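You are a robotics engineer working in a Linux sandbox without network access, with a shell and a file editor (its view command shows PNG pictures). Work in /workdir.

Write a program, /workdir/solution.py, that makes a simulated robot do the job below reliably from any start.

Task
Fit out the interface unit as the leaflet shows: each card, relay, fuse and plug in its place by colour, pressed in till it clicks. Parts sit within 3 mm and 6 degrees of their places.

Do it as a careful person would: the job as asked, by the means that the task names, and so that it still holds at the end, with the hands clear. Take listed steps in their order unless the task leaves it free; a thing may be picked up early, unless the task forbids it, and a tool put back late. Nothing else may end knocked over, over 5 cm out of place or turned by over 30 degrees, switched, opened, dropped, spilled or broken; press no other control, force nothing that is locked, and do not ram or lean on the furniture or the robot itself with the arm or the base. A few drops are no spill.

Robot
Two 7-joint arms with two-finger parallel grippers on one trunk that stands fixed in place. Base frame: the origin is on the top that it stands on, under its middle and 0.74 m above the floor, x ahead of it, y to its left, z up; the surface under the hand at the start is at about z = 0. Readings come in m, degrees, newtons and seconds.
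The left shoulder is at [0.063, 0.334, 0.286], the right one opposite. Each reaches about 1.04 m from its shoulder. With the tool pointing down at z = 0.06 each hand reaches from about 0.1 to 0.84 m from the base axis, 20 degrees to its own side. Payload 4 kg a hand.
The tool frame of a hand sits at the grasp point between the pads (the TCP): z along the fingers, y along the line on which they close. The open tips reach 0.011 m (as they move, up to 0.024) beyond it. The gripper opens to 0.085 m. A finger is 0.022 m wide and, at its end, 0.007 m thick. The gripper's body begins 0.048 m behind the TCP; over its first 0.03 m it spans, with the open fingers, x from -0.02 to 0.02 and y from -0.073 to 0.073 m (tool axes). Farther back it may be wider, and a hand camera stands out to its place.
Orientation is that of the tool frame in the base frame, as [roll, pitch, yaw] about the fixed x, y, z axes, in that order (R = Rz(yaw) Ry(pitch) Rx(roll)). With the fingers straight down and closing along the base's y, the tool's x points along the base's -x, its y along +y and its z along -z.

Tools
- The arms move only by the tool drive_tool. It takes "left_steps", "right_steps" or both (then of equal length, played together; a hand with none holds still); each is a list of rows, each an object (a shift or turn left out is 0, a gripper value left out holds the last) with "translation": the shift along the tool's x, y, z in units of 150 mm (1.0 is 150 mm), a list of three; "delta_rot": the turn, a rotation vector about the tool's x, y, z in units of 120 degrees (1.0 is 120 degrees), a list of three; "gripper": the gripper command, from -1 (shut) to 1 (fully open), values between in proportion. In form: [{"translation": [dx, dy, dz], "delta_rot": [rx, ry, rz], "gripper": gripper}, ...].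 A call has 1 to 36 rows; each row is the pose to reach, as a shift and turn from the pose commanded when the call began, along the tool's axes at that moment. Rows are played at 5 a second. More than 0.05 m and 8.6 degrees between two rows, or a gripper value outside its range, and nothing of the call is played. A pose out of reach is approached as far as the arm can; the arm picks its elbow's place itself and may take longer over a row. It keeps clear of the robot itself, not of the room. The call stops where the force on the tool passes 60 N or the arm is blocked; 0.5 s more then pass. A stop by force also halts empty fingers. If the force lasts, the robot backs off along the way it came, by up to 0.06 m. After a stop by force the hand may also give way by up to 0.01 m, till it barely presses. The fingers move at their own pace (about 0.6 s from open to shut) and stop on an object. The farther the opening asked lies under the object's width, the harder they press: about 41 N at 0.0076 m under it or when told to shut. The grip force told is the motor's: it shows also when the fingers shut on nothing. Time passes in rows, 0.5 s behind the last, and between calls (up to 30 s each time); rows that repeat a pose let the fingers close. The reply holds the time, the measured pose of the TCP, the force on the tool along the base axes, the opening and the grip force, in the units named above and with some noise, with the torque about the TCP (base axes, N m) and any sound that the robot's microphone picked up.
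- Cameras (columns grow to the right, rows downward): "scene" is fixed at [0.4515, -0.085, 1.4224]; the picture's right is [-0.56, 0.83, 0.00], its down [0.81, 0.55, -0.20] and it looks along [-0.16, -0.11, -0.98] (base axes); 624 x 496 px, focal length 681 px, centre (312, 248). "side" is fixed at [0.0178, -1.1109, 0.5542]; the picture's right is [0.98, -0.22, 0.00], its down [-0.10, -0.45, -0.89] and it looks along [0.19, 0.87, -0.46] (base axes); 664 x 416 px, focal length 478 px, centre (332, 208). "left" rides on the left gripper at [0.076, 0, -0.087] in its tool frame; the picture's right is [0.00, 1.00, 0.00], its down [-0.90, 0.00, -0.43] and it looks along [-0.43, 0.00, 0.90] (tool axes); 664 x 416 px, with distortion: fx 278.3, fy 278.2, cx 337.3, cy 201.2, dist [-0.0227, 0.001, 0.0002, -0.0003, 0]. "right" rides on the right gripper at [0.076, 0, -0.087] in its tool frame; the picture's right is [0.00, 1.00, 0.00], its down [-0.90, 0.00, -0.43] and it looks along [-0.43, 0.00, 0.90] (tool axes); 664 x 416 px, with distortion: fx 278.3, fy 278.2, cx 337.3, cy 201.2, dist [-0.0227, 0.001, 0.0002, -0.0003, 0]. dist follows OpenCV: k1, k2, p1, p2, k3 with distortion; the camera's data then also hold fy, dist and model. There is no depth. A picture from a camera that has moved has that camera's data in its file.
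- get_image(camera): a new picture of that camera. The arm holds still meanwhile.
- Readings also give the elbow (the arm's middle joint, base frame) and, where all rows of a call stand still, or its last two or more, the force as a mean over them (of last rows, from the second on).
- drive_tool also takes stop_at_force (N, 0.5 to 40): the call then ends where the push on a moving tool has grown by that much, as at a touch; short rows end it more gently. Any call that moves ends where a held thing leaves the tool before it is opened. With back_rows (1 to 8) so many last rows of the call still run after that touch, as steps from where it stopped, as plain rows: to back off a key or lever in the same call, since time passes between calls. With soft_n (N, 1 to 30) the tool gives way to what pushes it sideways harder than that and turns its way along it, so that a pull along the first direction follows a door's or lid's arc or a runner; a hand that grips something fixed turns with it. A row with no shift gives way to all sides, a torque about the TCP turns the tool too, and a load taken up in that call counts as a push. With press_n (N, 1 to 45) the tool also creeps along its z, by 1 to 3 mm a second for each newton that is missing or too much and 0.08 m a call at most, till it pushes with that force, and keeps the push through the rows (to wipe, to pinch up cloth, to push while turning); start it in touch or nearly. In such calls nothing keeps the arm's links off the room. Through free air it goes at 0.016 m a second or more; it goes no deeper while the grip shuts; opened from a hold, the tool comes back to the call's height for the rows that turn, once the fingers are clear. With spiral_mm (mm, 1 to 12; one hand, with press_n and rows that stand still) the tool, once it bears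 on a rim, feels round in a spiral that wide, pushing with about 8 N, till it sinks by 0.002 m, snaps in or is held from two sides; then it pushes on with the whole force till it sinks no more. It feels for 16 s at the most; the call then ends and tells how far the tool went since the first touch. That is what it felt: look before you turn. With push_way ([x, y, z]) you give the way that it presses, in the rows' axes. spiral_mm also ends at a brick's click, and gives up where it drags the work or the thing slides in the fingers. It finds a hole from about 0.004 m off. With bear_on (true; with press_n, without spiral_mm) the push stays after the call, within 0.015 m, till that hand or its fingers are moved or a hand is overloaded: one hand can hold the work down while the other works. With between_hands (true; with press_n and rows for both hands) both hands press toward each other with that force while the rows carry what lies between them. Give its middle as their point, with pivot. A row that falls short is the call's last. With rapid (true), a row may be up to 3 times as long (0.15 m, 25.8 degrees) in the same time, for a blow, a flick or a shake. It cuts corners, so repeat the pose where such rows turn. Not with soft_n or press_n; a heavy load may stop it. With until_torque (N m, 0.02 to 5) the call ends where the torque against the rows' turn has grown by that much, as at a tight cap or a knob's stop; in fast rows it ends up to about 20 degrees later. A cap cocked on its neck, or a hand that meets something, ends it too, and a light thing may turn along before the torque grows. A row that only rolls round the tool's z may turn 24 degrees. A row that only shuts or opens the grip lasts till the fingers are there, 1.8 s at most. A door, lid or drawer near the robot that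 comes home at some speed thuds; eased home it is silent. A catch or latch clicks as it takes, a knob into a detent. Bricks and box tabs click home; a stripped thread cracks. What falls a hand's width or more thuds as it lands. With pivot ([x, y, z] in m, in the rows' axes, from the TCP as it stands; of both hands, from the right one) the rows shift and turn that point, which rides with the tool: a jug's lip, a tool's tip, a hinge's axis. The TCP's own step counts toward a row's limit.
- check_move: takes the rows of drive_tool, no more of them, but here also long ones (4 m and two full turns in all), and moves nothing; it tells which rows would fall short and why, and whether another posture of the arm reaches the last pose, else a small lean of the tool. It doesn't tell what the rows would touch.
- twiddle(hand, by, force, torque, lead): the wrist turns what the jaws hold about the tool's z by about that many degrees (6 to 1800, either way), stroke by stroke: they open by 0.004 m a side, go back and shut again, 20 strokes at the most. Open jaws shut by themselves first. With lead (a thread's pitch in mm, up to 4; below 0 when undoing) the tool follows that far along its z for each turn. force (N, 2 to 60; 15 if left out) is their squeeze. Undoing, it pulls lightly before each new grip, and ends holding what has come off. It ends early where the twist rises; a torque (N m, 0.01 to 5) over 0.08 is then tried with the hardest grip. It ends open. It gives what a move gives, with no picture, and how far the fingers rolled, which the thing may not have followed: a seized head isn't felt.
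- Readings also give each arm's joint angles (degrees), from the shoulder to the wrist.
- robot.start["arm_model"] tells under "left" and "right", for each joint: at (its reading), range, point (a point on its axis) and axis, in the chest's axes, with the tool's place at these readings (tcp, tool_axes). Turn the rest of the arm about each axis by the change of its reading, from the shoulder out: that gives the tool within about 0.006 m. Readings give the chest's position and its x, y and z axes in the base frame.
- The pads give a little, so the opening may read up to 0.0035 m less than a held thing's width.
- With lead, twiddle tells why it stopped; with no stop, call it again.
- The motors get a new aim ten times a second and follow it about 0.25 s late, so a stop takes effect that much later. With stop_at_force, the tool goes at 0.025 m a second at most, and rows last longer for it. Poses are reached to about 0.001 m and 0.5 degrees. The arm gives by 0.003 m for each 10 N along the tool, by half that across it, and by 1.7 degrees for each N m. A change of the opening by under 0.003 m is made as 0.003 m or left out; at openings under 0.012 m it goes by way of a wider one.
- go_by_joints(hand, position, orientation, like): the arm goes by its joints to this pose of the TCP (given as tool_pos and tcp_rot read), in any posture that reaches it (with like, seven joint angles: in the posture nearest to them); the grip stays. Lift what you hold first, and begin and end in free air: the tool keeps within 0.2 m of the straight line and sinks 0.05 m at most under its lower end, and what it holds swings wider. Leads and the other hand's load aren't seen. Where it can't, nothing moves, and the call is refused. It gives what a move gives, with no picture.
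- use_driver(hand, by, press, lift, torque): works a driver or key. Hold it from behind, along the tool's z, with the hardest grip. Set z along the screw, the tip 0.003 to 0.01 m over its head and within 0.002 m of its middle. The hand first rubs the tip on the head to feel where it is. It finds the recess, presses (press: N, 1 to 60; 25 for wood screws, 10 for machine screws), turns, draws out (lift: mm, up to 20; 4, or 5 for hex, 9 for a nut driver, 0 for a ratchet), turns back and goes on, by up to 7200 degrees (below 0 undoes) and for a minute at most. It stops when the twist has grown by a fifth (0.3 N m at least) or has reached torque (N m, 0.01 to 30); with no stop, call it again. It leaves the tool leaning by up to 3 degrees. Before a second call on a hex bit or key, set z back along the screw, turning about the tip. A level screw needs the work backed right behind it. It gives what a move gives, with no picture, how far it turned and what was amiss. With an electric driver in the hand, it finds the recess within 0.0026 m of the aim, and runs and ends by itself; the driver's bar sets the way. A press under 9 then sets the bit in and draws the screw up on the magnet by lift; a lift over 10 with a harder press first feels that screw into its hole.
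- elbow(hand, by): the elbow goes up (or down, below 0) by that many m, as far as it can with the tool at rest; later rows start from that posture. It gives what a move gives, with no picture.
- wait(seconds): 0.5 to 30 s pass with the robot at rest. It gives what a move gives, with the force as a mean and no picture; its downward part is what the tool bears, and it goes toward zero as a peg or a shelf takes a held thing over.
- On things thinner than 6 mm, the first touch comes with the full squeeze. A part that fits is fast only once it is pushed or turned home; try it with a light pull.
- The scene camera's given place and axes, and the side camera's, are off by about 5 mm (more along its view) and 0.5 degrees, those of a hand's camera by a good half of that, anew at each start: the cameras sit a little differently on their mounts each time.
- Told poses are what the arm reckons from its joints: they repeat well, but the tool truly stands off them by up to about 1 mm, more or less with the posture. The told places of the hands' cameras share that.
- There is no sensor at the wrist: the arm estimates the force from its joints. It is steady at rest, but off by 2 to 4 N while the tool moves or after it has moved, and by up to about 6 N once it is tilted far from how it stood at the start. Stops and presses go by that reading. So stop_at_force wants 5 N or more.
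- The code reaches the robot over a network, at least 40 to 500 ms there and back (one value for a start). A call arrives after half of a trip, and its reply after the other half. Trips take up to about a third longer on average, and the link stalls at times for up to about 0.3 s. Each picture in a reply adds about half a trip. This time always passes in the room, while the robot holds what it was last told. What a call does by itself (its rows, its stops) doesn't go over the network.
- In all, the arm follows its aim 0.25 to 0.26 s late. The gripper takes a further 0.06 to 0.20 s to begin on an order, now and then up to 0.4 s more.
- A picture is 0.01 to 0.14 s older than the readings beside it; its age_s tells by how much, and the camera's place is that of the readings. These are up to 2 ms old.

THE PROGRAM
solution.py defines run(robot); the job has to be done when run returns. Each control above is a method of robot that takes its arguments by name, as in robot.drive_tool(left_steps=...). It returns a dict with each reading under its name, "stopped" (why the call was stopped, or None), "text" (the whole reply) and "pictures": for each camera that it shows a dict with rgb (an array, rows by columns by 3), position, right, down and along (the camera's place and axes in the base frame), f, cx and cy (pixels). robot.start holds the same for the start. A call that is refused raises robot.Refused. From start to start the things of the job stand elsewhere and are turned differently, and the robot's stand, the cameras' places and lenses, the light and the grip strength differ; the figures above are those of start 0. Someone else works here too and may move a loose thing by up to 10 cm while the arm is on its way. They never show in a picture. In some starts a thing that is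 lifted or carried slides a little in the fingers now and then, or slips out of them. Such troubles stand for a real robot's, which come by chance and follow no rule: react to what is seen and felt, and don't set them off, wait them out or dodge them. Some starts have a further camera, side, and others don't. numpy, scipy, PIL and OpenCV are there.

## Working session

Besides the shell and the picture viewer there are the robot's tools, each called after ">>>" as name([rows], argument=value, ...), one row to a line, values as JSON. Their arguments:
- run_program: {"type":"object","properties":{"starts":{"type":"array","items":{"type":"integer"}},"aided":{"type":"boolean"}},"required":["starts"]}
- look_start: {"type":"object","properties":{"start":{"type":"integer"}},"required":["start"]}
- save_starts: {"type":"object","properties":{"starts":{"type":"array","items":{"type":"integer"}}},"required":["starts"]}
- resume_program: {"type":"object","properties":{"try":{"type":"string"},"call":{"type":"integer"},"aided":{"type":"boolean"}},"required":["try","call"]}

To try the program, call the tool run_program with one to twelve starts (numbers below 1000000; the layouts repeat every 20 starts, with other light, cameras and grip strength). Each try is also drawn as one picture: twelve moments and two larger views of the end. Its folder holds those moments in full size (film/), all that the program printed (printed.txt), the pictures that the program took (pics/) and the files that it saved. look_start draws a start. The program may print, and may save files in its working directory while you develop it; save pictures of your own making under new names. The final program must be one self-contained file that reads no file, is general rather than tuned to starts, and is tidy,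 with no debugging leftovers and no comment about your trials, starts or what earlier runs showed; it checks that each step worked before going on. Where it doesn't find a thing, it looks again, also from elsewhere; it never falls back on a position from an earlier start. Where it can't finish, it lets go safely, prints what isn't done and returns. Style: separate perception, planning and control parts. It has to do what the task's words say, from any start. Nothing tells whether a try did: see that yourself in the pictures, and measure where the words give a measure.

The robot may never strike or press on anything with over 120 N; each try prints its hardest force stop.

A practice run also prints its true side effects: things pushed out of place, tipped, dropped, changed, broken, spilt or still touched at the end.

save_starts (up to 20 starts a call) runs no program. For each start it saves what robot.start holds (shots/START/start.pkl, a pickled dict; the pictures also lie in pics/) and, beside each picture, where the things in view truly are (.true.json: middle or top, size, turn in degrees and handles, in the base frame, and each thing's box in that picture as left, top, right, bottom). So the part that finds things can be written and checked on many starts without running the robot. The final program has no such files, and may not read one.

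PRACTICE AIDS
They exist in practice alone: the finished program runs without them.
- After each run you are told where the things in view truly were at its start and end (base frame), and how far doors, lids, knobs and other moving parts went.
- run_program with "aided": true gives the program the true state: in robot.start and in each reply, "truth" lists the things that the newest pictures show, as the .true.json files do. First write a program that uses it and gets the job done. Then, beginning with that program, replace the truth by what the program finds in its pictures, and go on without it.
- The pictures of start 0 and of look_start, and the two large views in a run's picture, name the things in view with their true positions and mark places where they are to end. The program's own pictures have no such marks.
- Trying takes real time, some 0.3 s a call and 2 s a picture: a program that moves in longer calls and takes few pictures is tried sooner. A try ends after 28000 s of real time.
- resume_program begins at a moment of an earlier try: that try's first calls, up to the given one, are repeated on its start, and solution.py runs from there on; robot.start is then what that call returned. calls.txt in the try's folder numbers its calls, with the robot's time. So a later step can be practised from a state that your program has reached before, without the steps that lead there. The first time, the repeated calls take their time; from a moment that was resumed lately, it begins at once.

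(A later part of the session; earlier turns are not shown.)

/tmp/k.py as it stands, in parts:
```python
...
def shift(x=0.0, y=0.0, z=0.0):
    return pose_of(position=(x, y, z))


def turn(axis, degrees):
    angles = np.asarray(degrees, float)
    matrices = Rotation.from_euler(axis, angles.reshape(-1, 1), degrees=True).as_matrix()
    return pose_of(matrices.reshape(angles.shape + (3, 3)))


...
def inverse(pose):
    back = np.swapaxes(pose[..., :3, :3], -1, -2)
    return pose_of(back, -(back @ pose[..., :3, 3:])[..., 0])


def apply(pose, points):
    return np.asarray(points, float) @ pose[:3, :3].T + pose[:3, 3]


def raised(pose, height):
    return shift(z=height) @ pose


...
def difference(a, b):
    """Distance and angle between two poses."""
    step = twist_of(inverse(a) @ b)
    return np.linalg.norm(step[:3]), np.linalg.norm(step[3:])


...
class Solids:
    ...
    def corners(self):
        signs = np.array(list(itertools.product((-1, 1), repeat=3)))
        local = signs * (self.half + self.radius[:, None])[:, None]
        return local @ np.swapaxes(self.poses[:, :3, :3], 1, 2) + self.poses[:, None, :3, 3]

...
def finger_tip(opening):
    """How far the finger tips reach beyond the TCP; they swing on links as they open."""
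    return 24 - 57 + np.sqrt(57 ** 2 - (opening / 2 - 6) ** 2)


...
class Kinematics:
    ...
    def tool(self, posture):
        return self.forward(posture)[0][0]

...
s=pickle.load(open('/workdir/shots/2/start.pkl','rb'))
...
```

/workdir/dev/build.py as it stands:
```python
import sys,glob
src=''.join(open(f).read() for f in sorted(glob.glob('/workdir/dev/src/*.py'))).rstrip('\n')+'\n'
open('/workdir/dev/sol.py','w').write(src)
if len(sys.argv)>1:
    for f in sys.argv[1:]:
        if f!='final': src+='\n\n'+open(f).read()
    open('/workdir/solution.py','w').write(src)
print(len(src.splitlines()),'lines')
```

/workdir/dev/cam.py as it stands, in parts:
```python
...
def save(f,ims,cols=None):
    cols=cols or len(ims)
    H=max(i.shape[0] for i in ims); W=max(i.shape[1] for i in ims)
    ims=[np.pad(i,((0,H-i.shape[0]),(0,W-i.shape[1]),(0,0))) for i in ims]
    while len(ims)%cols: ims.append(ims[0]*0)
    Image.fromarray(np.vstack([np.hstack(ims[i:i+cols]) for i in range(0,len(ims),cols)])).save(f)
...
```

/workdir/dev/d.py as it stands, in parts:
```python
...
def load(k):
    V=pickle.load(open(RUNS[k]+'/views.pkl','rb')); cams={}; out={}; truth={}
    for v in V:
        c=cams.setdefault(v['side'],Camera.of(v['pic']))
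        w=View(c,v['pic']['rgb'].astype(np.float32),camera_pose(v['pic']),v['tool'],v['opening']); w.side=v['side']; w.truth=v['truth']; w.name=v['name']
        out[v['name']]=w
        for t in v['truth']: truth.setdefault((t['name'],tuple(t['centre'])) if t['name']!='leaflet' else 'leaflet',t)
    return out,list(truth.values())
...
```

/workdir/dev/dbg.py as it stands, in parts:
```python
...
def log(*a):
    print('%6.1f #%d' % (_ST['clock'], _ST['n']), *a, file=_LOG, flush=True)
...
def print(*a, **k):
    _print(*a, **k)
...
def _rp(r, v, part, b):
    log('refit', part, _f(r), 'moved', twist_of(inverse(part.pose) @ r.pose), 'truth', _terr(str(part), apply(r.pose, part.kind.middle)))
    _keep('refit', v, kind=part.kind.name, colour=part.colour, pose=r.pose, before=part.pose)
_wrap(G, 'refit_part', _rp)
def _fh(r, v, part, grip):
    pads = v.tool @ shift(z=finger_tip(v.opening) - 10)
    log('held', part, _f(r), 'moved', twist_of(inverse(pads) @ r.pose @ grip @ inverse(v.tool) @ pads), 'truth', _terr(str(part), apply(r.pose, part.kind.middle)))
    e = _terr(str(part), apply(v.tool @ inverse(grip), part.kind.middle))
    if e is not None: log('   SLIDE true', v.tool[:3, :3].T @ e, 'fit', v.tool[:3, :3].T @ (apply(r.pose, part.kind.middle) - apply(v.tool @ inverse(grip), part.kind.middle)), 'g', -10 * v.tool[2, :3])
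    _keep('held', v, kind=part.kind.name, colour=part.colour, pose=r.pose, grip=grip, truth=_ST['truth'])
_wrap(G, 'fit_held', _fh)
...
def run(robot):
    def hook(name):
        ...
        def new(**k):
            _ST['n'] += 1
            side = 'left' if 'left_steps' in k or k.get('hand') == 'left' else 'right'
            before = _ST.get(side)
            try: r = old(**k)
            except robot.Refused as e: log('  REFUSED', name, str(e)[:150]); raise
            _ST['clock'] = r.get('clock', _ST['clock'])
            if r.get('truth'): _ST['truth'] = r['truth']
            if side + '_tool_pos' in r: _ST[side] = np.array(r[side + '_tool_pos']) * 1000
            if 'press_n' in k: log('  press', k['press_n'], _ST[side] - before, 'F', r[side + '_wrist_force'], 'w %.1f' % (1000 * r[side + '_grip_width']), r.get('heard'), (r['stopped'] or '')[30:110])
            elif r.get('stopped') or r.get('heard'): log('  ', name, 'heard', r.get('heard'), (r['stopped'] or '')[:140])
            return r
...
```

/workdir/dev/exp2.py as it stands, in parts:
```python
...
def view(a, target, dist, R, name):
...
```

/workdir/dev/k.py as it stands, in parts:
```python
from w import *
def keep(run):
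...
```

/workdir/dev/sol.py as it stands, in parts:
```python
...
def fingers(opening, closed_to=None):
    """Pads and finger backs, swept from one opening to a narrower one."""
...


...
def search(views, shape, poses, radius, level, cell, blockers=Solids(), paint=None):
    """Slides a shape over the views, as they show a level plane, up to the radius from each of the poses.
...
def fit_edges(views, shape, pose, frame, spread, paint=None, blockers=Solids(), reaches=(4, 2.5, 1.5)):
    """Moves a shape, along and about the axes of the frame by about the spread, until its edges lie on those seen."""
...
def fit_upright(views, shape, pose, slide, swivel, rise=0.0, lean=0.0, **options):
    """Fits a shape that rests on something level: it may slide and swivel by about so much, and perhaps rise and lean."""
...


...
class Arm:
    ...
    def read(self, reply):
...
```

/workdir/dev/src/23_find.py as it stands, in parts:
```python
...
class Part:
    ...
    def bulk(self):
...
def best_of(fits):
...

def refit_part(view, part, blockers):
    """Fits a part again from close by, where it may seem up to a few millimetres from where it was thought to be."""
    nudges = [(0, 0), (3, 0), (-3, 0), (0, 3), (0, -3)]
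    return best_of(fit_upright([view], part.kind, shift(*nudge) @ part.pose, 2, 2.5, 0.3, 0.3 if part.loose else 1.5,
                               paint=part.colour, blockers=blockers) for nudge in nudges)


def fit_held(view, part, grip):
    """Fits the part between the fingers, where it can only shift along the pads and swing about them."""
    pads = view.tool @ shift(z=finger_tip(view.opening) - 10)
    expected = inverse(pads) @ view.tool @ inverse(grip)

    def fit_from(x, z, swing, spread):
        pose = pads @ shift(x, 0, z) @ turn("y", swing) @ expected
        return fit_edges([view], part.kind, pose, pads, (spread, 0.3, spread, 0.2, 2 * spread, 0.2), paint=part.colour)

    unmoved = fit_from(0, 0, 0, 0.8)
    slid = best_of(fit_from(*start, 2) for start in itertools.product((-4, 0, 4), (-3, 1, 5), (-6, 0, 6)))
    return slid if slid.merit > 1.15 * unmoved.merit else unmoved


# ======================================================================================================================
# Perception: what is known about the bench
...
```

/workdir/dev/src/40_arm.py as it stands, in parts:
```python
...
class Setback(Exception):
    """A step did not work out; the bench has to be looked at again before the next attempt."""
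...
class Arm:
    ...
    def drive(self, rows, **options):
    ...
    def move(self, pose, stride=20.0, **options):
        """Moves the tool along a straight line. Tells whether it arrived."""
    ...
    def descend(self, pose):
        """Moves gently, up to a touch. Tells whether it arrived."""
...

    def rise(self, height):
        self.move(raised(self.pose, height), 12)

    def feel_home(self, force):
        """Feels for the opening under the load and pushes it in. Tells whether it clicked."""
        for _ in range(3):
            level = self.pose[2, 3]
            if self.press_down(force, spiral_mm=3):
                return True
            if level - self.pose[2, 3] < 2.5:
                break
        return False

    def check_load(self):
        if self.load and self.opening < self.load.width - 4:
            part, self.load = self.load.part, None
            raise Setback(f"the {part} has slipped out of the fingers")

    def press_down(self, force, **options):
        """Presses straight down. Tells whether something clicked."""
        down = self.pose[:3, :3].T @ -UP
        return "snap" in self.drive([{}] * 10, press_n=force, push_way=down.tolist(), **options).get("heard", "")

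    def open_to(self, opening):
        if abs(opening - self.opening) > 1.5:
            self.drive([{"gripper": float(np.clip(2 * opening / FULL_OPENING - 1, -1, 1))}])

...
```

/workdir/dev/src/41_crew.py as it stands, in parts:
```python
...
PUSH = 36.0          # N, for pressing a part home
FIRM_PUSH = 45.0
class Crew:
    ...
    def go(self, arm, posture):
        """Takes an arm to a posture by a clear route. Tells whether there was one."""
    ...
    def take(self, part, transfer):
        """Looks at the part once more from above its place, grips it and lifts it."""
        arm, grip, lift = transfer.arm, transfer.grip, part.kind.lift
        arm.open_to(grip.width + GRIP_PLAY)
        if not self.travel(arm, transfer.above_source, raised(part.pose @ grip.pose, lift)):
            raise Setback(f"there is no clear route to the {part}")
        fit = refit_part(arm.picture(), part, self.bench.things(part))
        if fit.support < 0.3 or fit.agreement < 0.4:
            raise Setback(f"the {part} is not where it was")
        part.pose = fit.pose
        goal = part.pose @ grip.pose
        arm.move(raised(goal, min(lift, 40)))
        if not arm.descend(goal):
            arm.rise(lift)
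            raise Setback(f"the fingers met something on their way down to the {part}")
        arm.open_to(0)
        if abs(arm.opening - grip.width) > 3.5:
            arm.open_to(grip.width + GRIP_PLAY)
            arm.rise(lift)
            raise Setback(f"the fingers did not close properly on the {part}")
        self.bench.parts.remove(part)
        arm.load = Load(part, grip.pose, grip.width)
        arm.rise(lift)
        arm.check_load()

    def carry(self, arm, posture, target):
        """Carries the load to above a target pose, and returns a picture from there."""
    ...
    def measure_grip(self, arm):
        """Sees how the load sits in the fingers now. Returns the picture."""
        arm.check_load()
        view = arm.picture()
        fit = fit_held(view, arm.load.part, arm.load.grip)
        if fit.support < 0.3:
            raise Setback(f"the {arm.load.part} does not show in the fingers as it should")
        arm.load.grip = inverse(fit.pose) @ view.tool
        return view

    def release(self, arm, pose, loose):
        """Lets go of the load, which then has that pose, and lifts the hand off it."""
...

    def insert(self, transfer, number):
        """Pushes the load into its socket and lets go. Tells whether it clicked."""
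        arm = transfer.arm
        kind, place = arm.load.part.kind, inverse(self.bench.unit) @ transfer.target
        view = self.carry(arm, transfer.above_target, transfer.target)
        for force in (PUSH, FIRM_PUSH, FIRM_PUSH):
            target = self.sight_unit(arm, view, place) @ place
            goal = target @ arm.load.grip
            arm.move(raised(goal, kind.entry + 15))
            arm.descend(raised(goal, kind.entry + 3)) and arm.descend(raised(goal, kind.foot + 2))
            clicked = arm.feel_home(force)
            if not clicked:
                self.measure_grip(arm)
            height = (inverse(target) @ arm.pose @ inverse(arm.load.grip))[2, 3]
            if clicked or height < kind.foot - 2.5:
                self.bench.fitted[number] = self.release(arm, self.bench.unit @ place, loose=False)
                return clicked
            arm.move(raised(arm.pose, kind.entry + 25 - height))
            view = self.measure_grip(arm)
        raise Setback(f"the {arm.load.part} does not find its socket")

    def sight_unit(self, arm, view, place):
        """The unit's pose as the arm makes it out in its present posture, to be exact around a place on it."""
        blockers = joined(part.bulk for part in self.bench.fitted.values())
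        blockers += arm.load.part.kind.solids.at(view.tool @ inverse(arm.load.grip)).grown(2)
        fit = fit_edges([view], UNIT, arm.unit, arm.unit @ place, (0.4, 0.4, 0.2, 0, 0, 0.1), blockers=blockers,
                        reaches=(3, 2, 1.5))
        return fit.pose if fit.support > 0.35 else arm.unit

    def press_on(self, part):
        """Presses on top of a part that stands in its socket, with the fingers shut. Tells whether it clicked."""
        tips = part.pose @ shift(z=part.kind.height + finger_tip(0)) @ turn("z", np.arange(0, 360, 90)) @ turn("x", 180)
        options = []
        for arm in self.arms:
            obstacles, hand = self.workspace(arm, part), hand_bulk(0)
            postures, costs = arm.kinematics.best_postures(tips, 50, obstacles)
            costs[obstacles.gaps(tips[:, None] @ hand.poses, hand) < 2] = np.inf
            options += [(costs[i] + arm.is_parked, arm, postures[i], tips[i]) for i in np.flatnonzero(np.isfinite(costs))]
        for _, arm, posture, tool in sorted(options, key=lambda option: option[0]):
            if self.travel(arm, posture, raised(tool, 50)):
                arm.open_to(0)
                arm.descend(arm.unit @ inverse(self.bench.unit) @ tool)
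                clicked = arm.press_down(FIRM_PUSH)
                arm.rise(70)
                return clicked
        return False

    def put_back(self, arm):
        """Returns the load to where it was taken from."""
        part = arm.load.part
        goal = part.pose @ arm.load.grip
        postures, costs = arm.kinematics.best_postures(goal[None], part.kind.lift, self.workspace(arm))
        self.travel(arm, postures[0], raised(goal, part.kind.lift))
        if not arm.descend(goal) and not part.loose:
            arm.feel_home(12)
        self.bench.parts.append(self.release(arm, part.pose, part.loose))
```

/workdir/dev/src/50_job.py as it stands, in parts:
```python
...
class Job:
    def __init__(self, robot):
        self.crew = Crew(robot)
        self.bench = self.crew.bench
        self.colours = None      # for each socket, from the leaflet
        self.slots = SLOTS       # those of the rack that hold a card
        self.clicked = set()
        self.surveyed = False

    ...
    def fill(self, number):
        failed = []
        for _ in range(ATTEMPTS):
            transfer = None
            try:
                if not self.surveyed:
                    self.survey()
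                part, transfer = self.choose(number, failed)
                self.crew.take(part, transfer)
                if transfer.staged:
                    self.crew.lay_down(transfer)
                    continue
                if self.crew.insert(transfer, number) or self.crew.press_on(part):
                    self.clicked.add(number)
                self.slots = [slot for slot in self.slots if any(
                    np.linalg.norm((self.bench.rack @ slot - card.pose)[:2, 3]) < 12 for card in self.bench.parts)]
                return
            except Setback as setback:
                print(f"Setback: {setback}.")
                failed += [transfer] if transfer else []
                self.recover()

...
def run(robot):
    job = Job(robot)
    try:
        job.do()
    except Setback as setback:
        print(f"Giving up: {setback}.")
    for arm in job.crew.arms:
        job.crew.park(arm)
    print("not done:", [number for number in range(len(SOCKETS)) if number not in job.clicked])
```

View /workdir/view/k1.png

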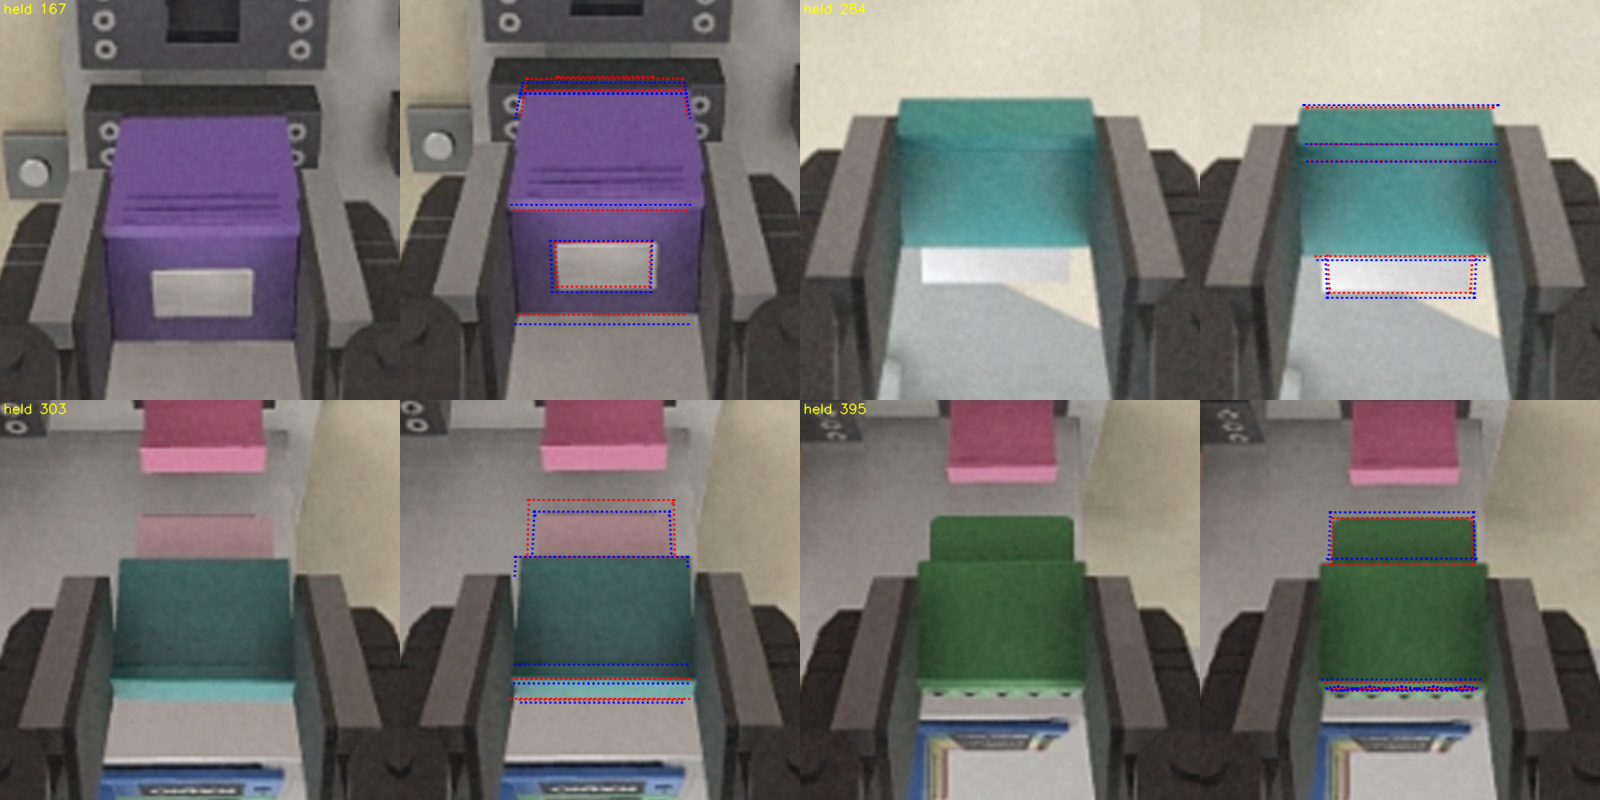

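View /workdir/view/k.png

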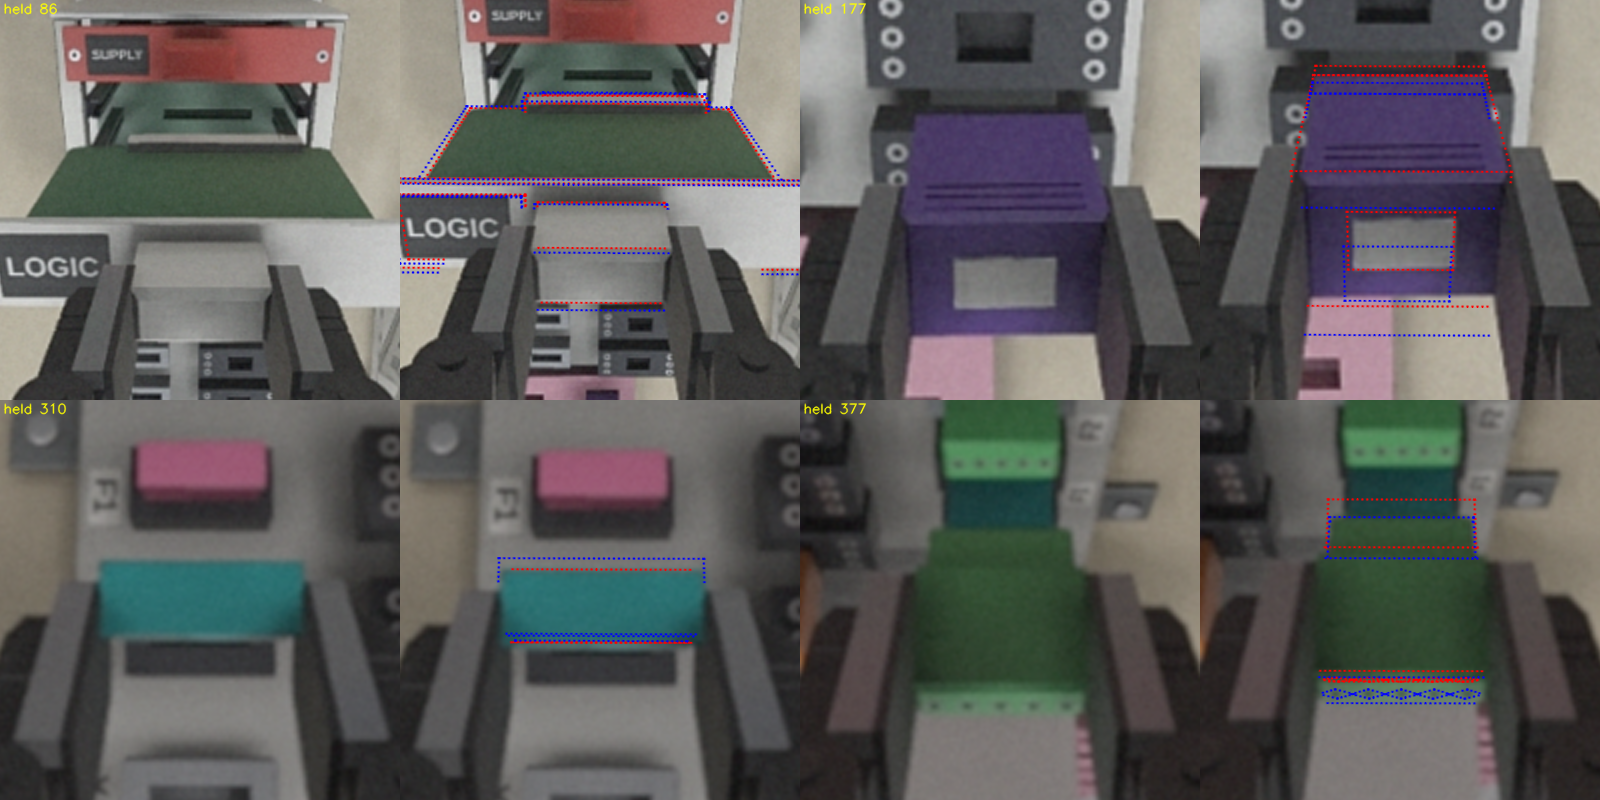

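```bash
cd /workdir; ls runs/015_start77/pics | tail -12; python3 dev/k.py 015_start77 382 389 391 396; python3 - <<'E'
import pickle
K=pickle.load(open('/workdir/runs/015_start77/keep.pkl','rb'))
for k in K[-7:]:
    print(k['n'],[(t['centre'],t['yaw'],t['tilt']) for t in k.get('truth',[]) if 'plug' in t['name'] and 'card' not in t['name']])
E
```

```text
427_left.json
427_left.png
433_left.json
433_left.png
435_left.json
435_left.png
441_left.json
441_left.png
443_left.json
443_left.png
448_left.json
448_left.png
370 []
377 [([0.281, -0.123, 0.101], -90.0, 1), ([0.28, -0.082, 0.033], -90.0, 1)]
382 [([0.28, -0.124, 0.039], -89.0, 8), ([0.28, -0.082, 0.033], -90.0, 1)]
384 [([0.28, -0.124, 0.041], -89.0, 7), ([0.28, -0.082, 0.033], -90.0, 1)]
389 [([0.28, -0.124, 0.039], -89.0, 7), ([0.28, -0.082, 0.033], -90.0, 1)]
391 [([0.28, -0.124, 0.039], -89.0, 7), ([0.28, -0.082, 0.033], -90.0, 1)]
396 [([0.279, -0.123, 0.037], -90.0, 8), ([0.28, -0.082, 0.033], -90.0, 1)]
```

View /workdir/view/k.png

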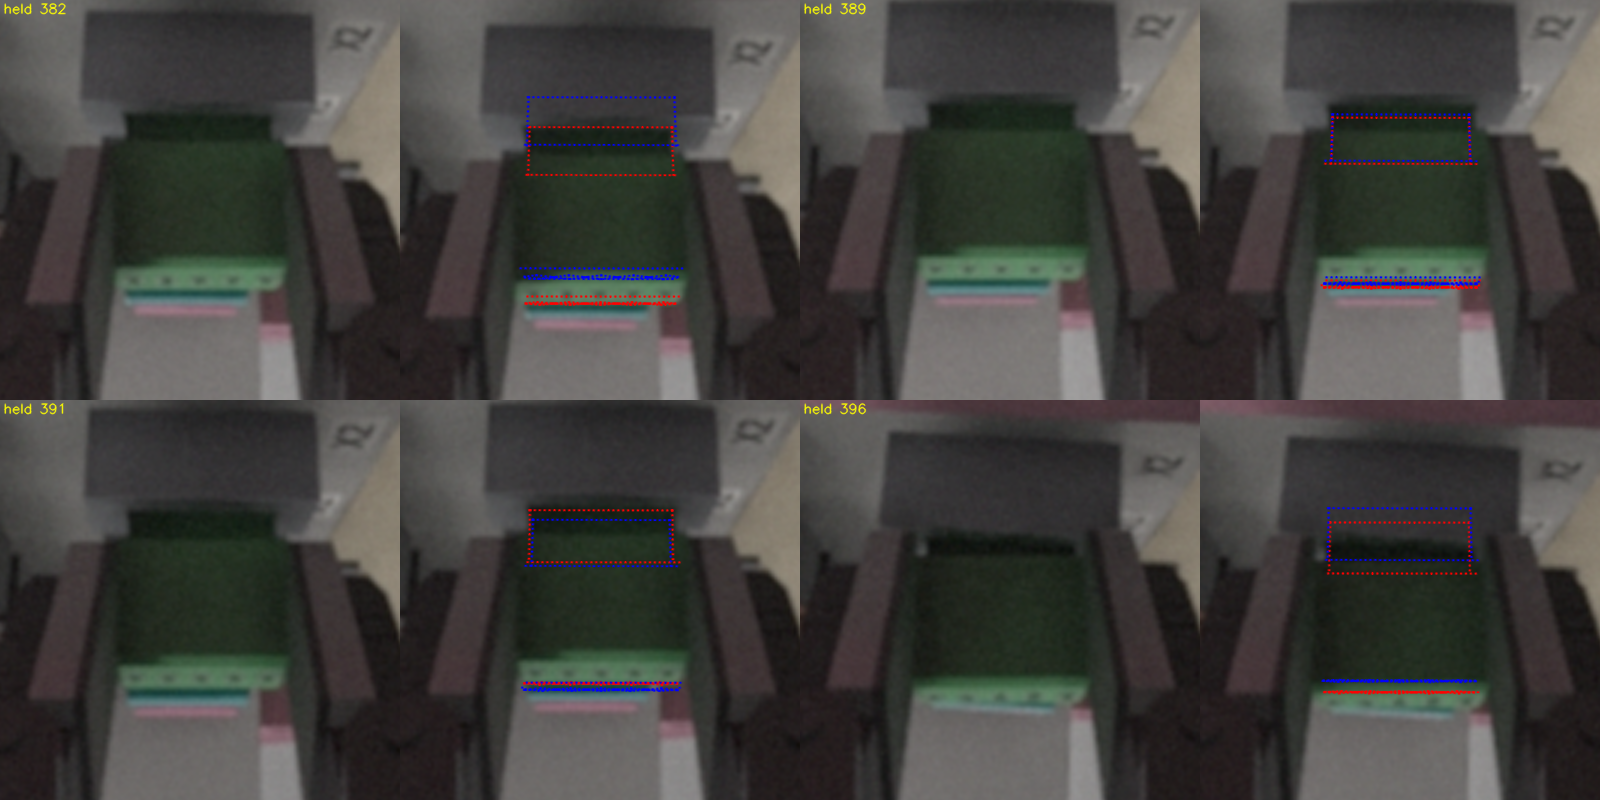

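```bash
cd /workdir; python3 dev/k.py 015_start63 224 259; cp view/k.png view/k1.png; python3 dev/k.py 015_start64 327 244; cp view/k.png view/k2.png;  python3 dev/k.py 015_start77 202 334; python3 - <<'E'
from PIL import Image; import numpy as np
Image.fromarray(np.vstack([np.array(Image.open('/workdir/view/%s.png'%n)) for n in ('k1','k2','k')])).save('/workdir/view/k.png')
E
```

```text
(no output)
```

View /workdir/view/k.png

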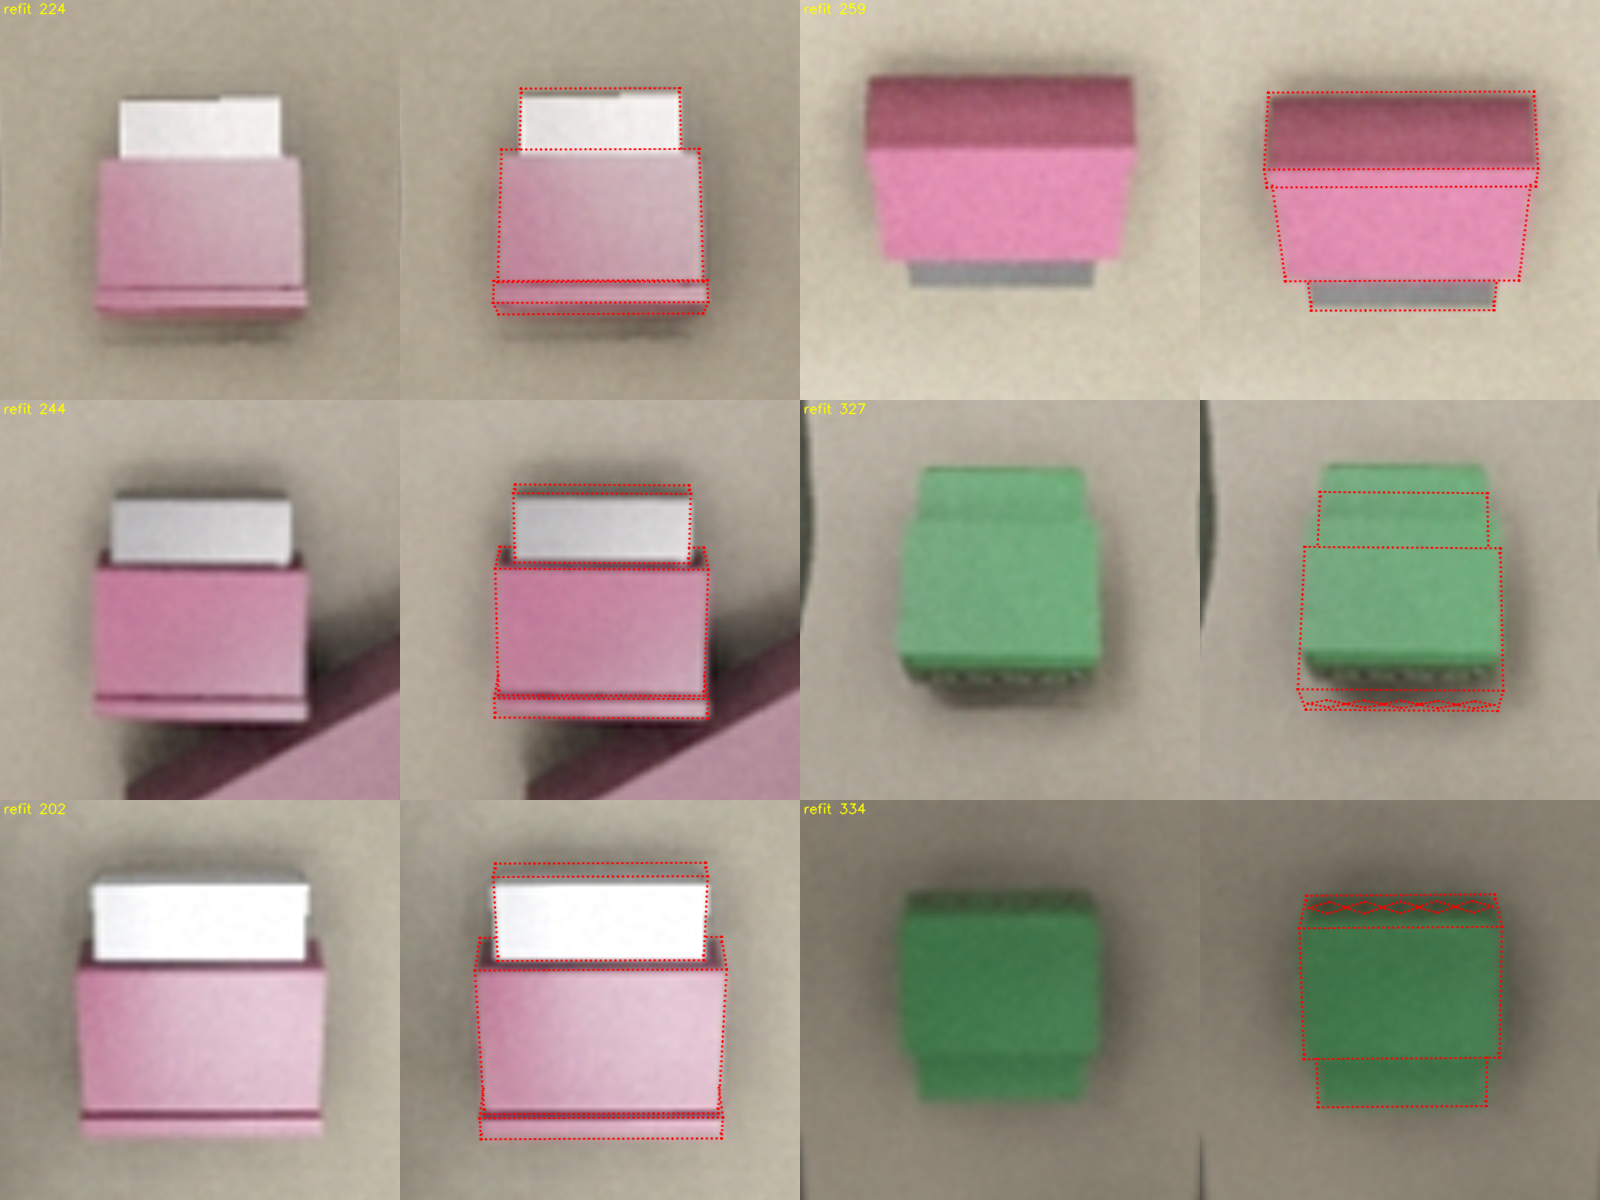

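```bash
cd /workdir; python3 - <<'E'
s=open('dev/src/23_find.py').read()
a=s.index('def refit_part'); b=s.index('# ====',a)
s=s[:a]+'''def refit_part(view, part, blockers):
    """Fits a part again from close by, where it may be up to a centimetre from where it was thought to be."""
    level = part.bulk.corners()[..., 2].max() - 4
    guesses = [shift(*nudge) @ part.pose for nudge in ((0, 0), (3, 0), (-3, 0), (0, 3), (0, -3))]
    if part.loose:
        poses = shift(*part.centre) @ turn("z", np.arange(-15, 16, 5)) @ shift(*-part.centre) @ part.pose
        guesses += [pose for _, pose in search([view], part.kind, poses, 10, level, 1, blockers, part.colour)[:2]]
    return best_of(fit_upright([view], part.kind, guess, 2, 2.5, 0.3, 0.3 if part.loose else 1.5, paint=part.colour,
                               blockers=blockers) for guess in guesses)


def fit_held(view, part, grip):
    """Fits the part between the fingers, down which it may have slid."""
    pads = view.tool @ shift(z=finger_tip(view.opening) - 10)
    slides = np.arange(0, 13, 1.5)
    fits = [fit_edges([view], part.kind, raised(view.tool @ inverse(grip), -slide), pads, (0.3, 0.5, 0.3, 0.2, 0.3, 0.2),
                      paint=part.colour, reaches=(2.5, 2, 1.5)) for slide in slides]
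    merits = [fit.support * fit.agreement ** 2 for fit in fits] * np.where(slides > 0, 0.85 - slides / 100, 1)
    return fits[merits.argmax()]


'''+s[b:]
open('dev/src/23_find.py','w').write(s)
E
cat > dev/th.py <<'E'
from k import *
runs=sorted(sum([glob.glob('/workdir/runs/%s*'%a) for a in sys.argv[1:]],[]))
E=[];S=[]
for r in runs:
    K=keep(r.split('/')[-1]); prev=None
    for k in K:
        if k['tag']=='held' and prev=='refit' and k.get('truth'):
            v=k['V'][0]; part=Part(k['K'],k['colour'],None); exp=v.tool@inverse(k['grip']); c0=apply(exp,k['K'].middle)
            f=fit_held(v,part,k['grip']); c=apply(f.pose,k['K'].middle)
            T=[np.array(t['centre'])*1000 for t in k['truth'] if t['name'].split()[0]==k['colour'] and t['name'].split()[-1]==k['kind']]
            t=min(T,key=lambda t:np.linalg.norm(t-c)); e=t-c; E.append(np.r_[e,t-c0]); S.append((f.support,f.agreement))
            if np.linalg.norm(e[:2])>2.2 or abs(e[2])>2 or np.linalg.norm(c-c0)>1.5 or f.support<0.4 or f.agreement<0.5: print(r[-7:],k['n'],part,'true',(t-c0).round(1),'fit',(c-c0).round(1),'ang %.1f sup %.2f agr %.2f'%(difference(exp,f.pose)[1],f.support,f.agreement),'gx %.1f'%-v.tool[2,0])
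        prev=k['tag']
E=np.array(E); print(len(E),'rms',np.sqrt((E**2).mean(0)),'min',np.min(S,0))
E
python3 dev/th.py 015
```

```text
start61 94 white card true [-0.5  1.2 -4.8] fit [ 0.1 -0.1 -7.1] ang 0.6 sup 0.69 agr 0.62 gx -0.0
start61 166 orange relay true [-0.9 -2.  -1.8] fit [ -0.2   0.5 -10.4] ang 0.4 sup 0.51 agr 0.70 gx -0.7
start61 296 green plug true [ 0.4 -1.   0.8] fit [ 0.1 -0.1 -0.1] ang 0.1 sup 0.35 agr 0.72 gx 0.6
start63 139 blue card true [-0.7  0.2 -0.6] fit [-0.2  0.1 -2.4] ang 0.9 sup 0.63 agr 0.85 gx 0.0
start64 88 red card true [-1.   1.1  0. ] fit [-0.7  0.8 -2.3] ang 1.2 sup 0.58 agr 0.89 gx -0.0
start64 113 white card true [-1.1  1.4  0.8] fit [-0.3  0.4  0.1] ang 0.4 sup 0.44 agr 0.42 gx 0.0
start64 130 yellow card true [-0.1 -0.  -0.4] fit [-0.7 -0.2 -2.4] ang 0.6 sup 0.68 agr 0.89 gx -0.0
start64 146 green card true [-0.4  0.5 -0.2] fit [-0.1  1.2 -2.4] ang 0.4 sup 0.63 agr 0.86 gx -0.0
start64 335 green plug true [-0.6 -0.6 -6.1] fit [-0.6  0.1 -5.8] ang 0.1 sup 0.43 agr 0.92 gx 0.6
start67 133 blue card true [-0.2  1.2 -0.2] fit [ 0.9  0.3 -1.6] ang 0.5 sup 0.63 agr 0.94 gx -0.0
start67 149 orange relay true [ 0.8  0.2 -0.5] fit [-0.   0.4 -2.8] ang 0.1 sup 0.66 agr 0.86 gx 0.0
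start67 181 purple relay true [-0.1 -0.5 -1.6] fit [ 1.  -0.  -2.1] ang 0.1 sup 0.78 agr 0.99 gx 0.8
start67 198 orange relay true [ 1.3  0.5 -0.3] fit [ 0.8  0.  -4.8] ang 0.1 sup 0.47 agr 0.89 gx -0.1
start67 230 pink fuse true [ 1.5 -0.5  0.3] fit [-0.  -0.5  0. ] ang 0.1 sup 0.37 agr 0.59 gx 0.1
start67 243 pink fuse true [-0.8  0.4 -2.3] fit [ 0.  -0.1 -0. ] ang 0.1 sup 0.50 agr 0.96 gx -0.8
start67 259 teal fuse true [-2.4 -0.3 -0. ] fit [ 0.  -0.3 -0.1] ang 0.1 sup 0.62 agr 0.88 gx 0.3
start68 78 red card true [ 0.3 -1.3  0.2] fit [-0.3  0.9  0.4] ang 1.0 sup 0.49 agr 0.92 gx -0.0
start68 140 blue card true [ 0.8 -0.7  0.6] fit [ 1.1 -0.5 -2.5] ang 0.3 sup 0.64 agr 0.87 gx 0.0
start68 170 purple relay true [-0.1 -0.6 -0.8] fit [ 0.2 -0.  -2.9] ang 0.1 sup 0.53 agr 0.86 gx 0.0
start68 184 purple relay true [ 0.2 -0.8 -0.6] fit [ 0.  -0.9 -2.5] ang 0.2 sup 0.56 agr 0.87 gx 0.0
start68 200 orange relay true [ 0.1  1.7 -0.7] fit [ 0.1 -0.1 -0.1] ang 0.0 sup 0.26 agr 0.76 gx -0.8
start68 231 pink fuse true [ 0.3  1.  -1.9] fit [-0.1 -0.6 -0.2] ang 0.2 sup 0.38 agr 0.95 gx -0.8
start77 86 white card true [-1.2 -1.5 -3.6] fit [ 0.7 -0.3 -0.2] ang 0.6 sup 0.53 agr 0.57 gx -0.0
start77 163 purple relay true [ 0.2  0.1 -0.7] fit [ 0.6  0.5 -2.9] ang 0.3 sup 0.53 agr 0.82 gx -0.0
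start77 177 purple relay true [-0.3  1.7 -6.7] fit [ 0.7 -0.7 -8.8] ang 0.4 sup 0.60 agr 0.86 gx 0.0
start77 208 pink fuse true [ 0.3  1.4 -0.4] fit [ 0.7  0.5 -1.4] ang 0.1 sup 0.68 agr 0.72 gx 0.3
start77 245 teal fuse true [ 0.4 -0.6  0. ] fit [ 0.3 -0.1  0.4] ang 0.0 sup 0.37 agr 0.85 gx 0.4
start77 310 teal fuse true [-0.3 -0.8 -0.1] fit [ 0.  -0.7 -4.6] ang 0.1 sup 0.57 agr 1.00 gx -0.6
start77 377 green plug true [-0.2  0.3  0.4] fit [-0.1  0.  -0. ] ang 0.0 sup 0.28 agr 0.96 gx 0.6
90 rms [0.67 0.81 1.57 0.65 0.78 1.35] min [0.26 0.42]
```

```bash
cd /workdir; python3 - <<'E'
def sub(f,a,b):
    s=open('dev/src/'+f).read(); assert s.count(a)==1,(f,a,s.count(a)); open('dev/src/'+f,'w').write(s.replace(a,b))
def between(f,a,b,new):
    s=open('dev/src/'+f).read(); i=s.index(a); j=s.index(b,i); open('dev/src/'+f,'w').write(s[:i]+new+s[j:])
between('23_find.py','def fit_held','# ====','''def fit_held(view, part, grip):
    """Fits the part between the fingers. It may have slid down, as it hangs now or as it hung when it was lifted."""
    pose, pads = view.tool @ inverse(grip), view.tool @ shift(z=finger_tip(view.opening) - 10)
    slides = [np.zeros(3)] + [-length * up for up in (pose[2, :3], part.pose[2, :3]) for length in np.arange(1.5, 13, 1.5)]
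    fits = [fit_edges([view], part.kind, pose @ shift(*slide), pads, (0.3, 0.5, 0.3, 0.2, 0.3, 0.2), paint=part.colour,
                      reaches=(2.5, 2, 1.5)) for slide in slides]
    merits = np.array([fit.merit * fit.agreement for fit in fits]) * np.exp(-np.linalg.norm(slides, axis=1) / 25)
    return fits[merits.argmax() if merits.max() > 1.1 * merits[0] else 0]


''')
sub('41_crew.py',"if fit.support < 0.3 or fit.agreement < 0.4:","if fit.support < 0.3 or fit.agreement < 0.25:")
sub('41_crew.py',"        if fit.support < 0.3:\n","        if fit.support < 0.15 or fit.agreement < 0.25:\n")
between('41_crew.py','    def insert','    def sight_unit','''    def insert(self, transfer, number):
        """Pushes the load into its socket till it clicks, and lets go."""
        arm, part = transfer.arm, transfer.arm.load.part
        view = self.carry(arm, transfer.above_target, transfer.target)
        place = inverse(self.bench.unit) @ transfer.target
        goal = self.sight_unit(arm, view, place) @ place @ arm.load.grip
        arm.move(raised(goal, part.kind.entry + 18))
        if arm.descend(raised(goal, part.kind.entry + 3)):
            arm.descend(raised(goal, part.kind.foot + 2))
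        if not arm.feel_home(PUSH, 3) and not arm.feel_home(FIRM_PUSH, 5):
            arm.rise(raised(goal, part.kind.lift)[2, 3] - arm.pose[2, 3])
            raise Setback(f"the {part} does not click into its socket")
        self.bench.fitted[number] = self.release(arm, transfer.target, loose=False)

''')
between('41_crew.py','    def press_on','    def put_back','')
sub('41_crew.py',"arm.feel_home(12)","arm.feel_home(12, 3)")
between('40_arm.py','    def rise','    def check_load','''    def rise(self, height):
        """Moves straight up, in two goes where a push has left the commanded pose lower than the tool."""
        goal = raised(self.pose, height)
        if not self.move(goal, 12):
            self.move(goal, 12)

    def feel_home(self, force, reach):
        """Feels around for the opening under the load and pushes the load in. Tells whether it clicked."""
        for _ in range(3):
            level, down = self.pose[2, 3], -self.pose[2, :3]
            reply = self.drive([{}] * 10, press_n=force, push_way=down.tolist(), spiral_mm=reach)
            if "snap" in reply.get("heard", ""):
                return True
            if reply["stopped"] or level - self.pose[2, 3] < 2.5:
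                break
        return False

''')
between('40_arm.py','    def press_down','    def open_to','')
sub('50_job.py',"""                if self.crew.insert(transfer, number) or self.crew.press_on(part):
                    self.clicked.add(number)
""","""                self.crew.insert(transfer, number)
""")
sub('50_job.py',"        self.clicked = set()\n","")
sub('50_job.py',"not in job.clicked","not in job.bench.fitted")
s=open('dev/dbg.py').read()
s=s.replace("log('  REFUSED', name, str(e)[:150])","log('  REFUSED', side, str(e)[:20], _ST.get(side + 'q'), np.array(k.get('like', 0)))")
s=s.replace("            if 'press_n' in k:","            for sd in ('left', 'right'):\n                if sd + '_joint angles' in r: _ST[sd + 'q'] = np.array(r[sd + '_joint angles'])\n            if 'press_n' in k:")
s=s.replace("pose=r.pose, before=part.pose)","pose=r.pose, before=part.pose, truth=_ST['truth'], loose=part.loose)").replace("pose=r.pose, grip=grip,","pose=r.pose, grip=grip, source=part.pose,")
open('dev/dbg.py','w').write(s)
s=open('dev/th.py').read()
s=s.replace("part=Part(k['K'],k['colour'],None)","part=Part(k['K'],k['colour'],src)").replace("        prev=k['tag']","        prev=k['tag']; src=k.get('pose')")
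s=s.replace("if np.linalg.norm(e[:2])>2.2 or abs(e[2])>2 or np.linalg.norm(c-c0)>1.5 or f.support<0.4 or f.agreement<0.5","if np.linalg.norm(e[:2])>2 or abs(e[2])>3 or np.linalg.norm(t-c0)>3 or f.support<0.3 or f.agreement<0.5")
open('dev/th.py','w').write(s)
E
python3 dev/th.py 015;  python3 dev/build.py dev/dbg.py
```

```text
start61 94 white card true [-0.5  1.2 -4.8] fit [-0.   0.3 -6.1] ang 0.4 sup 0.66 agr 0.62 gx -0.0
start61 166 orange relay true [-0.9 -2.  -1.8] fit [ 0.3  0.2 -3. ] ang 0.1 sup 0.37 agr 0.75 gx -0.7
start63 395 green plug true [-0.4  0.1  0.9] fit [-0.2  3.   0. ] ang 0.0 sup 0.73 agr 0.91 gx 0.7
start64 113 white card true [-1.1  1.4  0.8] fit [-0.3  0.4  0.1] ang 0.4 sup 0.44 agr 0.42 gx 0.0
start64 335 green plug true [-0.6 -0.6 -6.1] fit [-0.6  0.1 -5.8] ang 0.1 sup 0.43 agr 0.92 gx 0.6
start67 198 orange relay true [ 1.3  0.5 -0.3] fit [ 0.8  0.  -4.8] ang 0.1 sup 0.47 agr 0.89 gx -0.1
start67 259 teal fuse true [-2.4 -0.3 -0. ] fit [ 0.  -0.3 -0.1] ang 0.1 sup 0.62 agr 0.88 gx 0.3
start68 78 red card true [ 0.3 -1.3  0.2] fit [-0.3  0.9  0.4] ang 1.0 sup 0.49 agr 0.92 gx -0.0
start77 86 white card true [-1.2 -1.5 -3.6] fit [ 0.7 -0.3 -0.2] ang 0.6 sup 0.53 agr 0.57 gx -0.0
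start77 177 purple relay true [-0.3  1.7 -6.7] fit [ 0.7  0.3 -6.1] ang 0.2 sup 0.55 agr 0.85 gx 0.0
start77 310 teal fuse true [-0.3 -0.8 -0.1] fit [ 0.  -0.7 -4.6] ang 0.1 sup 0.57 agr 1.00 gx -0.6
start77 377 green plug true [-0.2  0.3  0.4] fit [-0.1  0.  -0. ] ang 0.0 sup 0.28 agr 0.96 gx 0.6
90 rms [0.69 0.83 1.24 0.65 0.78 1.35] min [0.28 0.42]
1719 lines
```

```bash
cd /workdir; cat > dev/e.py <<'E'
def sub(f,a,b):
    f='/workdir/dev/'+('' if f=='dbg.py' else 'src/')+f
    s=open(f).read(); assert s.count(a)==1,(f,a,s.count(a)); open(f,'w').write(s.replace(a,b))
def between(f,a,b,new):
    f='/workdir/dev/'+('' if f=='dbg.py' else 'src/')+f
    s=open(f).read(); i=s.index(a); j=s.index(b,i) if b else len(s); open(f,'w').write(s[:i]+new+s[j:])
E
cd dev; python3 - <<'E'
from e import *
between('23_find.py','def fit_held','# ====','''def fit_held(view, part, grip):
    """Fits the part between the fingers. It may have slid down, as it hangs now or as it hung when it was lifted.

    Only a slide across the line of sight shows, so of these two ways the one is tried that lies more across it.
    """
    pose, pads = view.tool @ inverse(grip), view.tool @ shift(z=finger_tip(view.opening) - 10)
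    sight = apply(inverse(pose), view.eye) - part.kind.middle
    up = min(pose[2, :3], part.pose[2, :3], key=lambda way: abs(way @ sight))
    slides = np.arange(0, 13, 1.5)
    fits = [fit_edges([view], part.kind, pose @ shift(*-slide * up), pads, (0.3, 0.5, 0.3, 0.2, 0.3, 0.2),
                      paint=part.colour, reaches=(2.5, 2, 1.5)) for slide in slides]
    merits = np.array([fit.merit * fit.agreement for fit in fits]) * np.exp(-slides / 25)
    return fits[merits.argmax() if merits.max() > 1.1 * merits[0] else 0]


''')
E
cd ..; python3 dev/th.py 015 | tail -8;  python3 dev/build.py dev/dbg.py
```

```text
start67 198 orange relay true [ 1.3  0.5 -0.3] fit [ 0.8  0.  -4.8] ang 0.1 sup 0.47 agr 0.89 gx -0.1
start67 259 teal fuse true [-2.4 -0.3 -0. ] fit [ 0.  -0.3 -0.1] ang 0.1 sup 0.62 agr 0.88 gx 0.3
start68 78 red card true [ 0.3 -1.3  0.2] fit [-0.3  0.9  0.4] ang 1.0 sup 0.49 agr 0.92 gx -0.0
start77 86 white card true [-1.2 -1.5 -3.6] fit [ 0.7 -0.3 -0.2] ang 0.6 sup 0.53 agr 0.57 gx -0.0
start77 177 purple relay true [-0.3  1.7 -6.7] fit [ 0.6  0.3 -6. ] ang 0.2 sup 0.54 agr 0.85 gx 0.0
start77 310 teal fuse true [-0.3 -0.8 -0.1] fit [ 0.1 -0.2 -0. ] ang 0.0 sup 0.20 agr 0.89 gx -0.6
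start77 377 green plug true [-0.2  0.3  0.4] fit [-0.1  0.  -0. ] ang 0.0 sup 0.28 agr 0.96 gx 0.6
90 rms [0.68 0.73 1.13 0.65 0.78 1.35] min [0.2  0.42]
1724 lines
```

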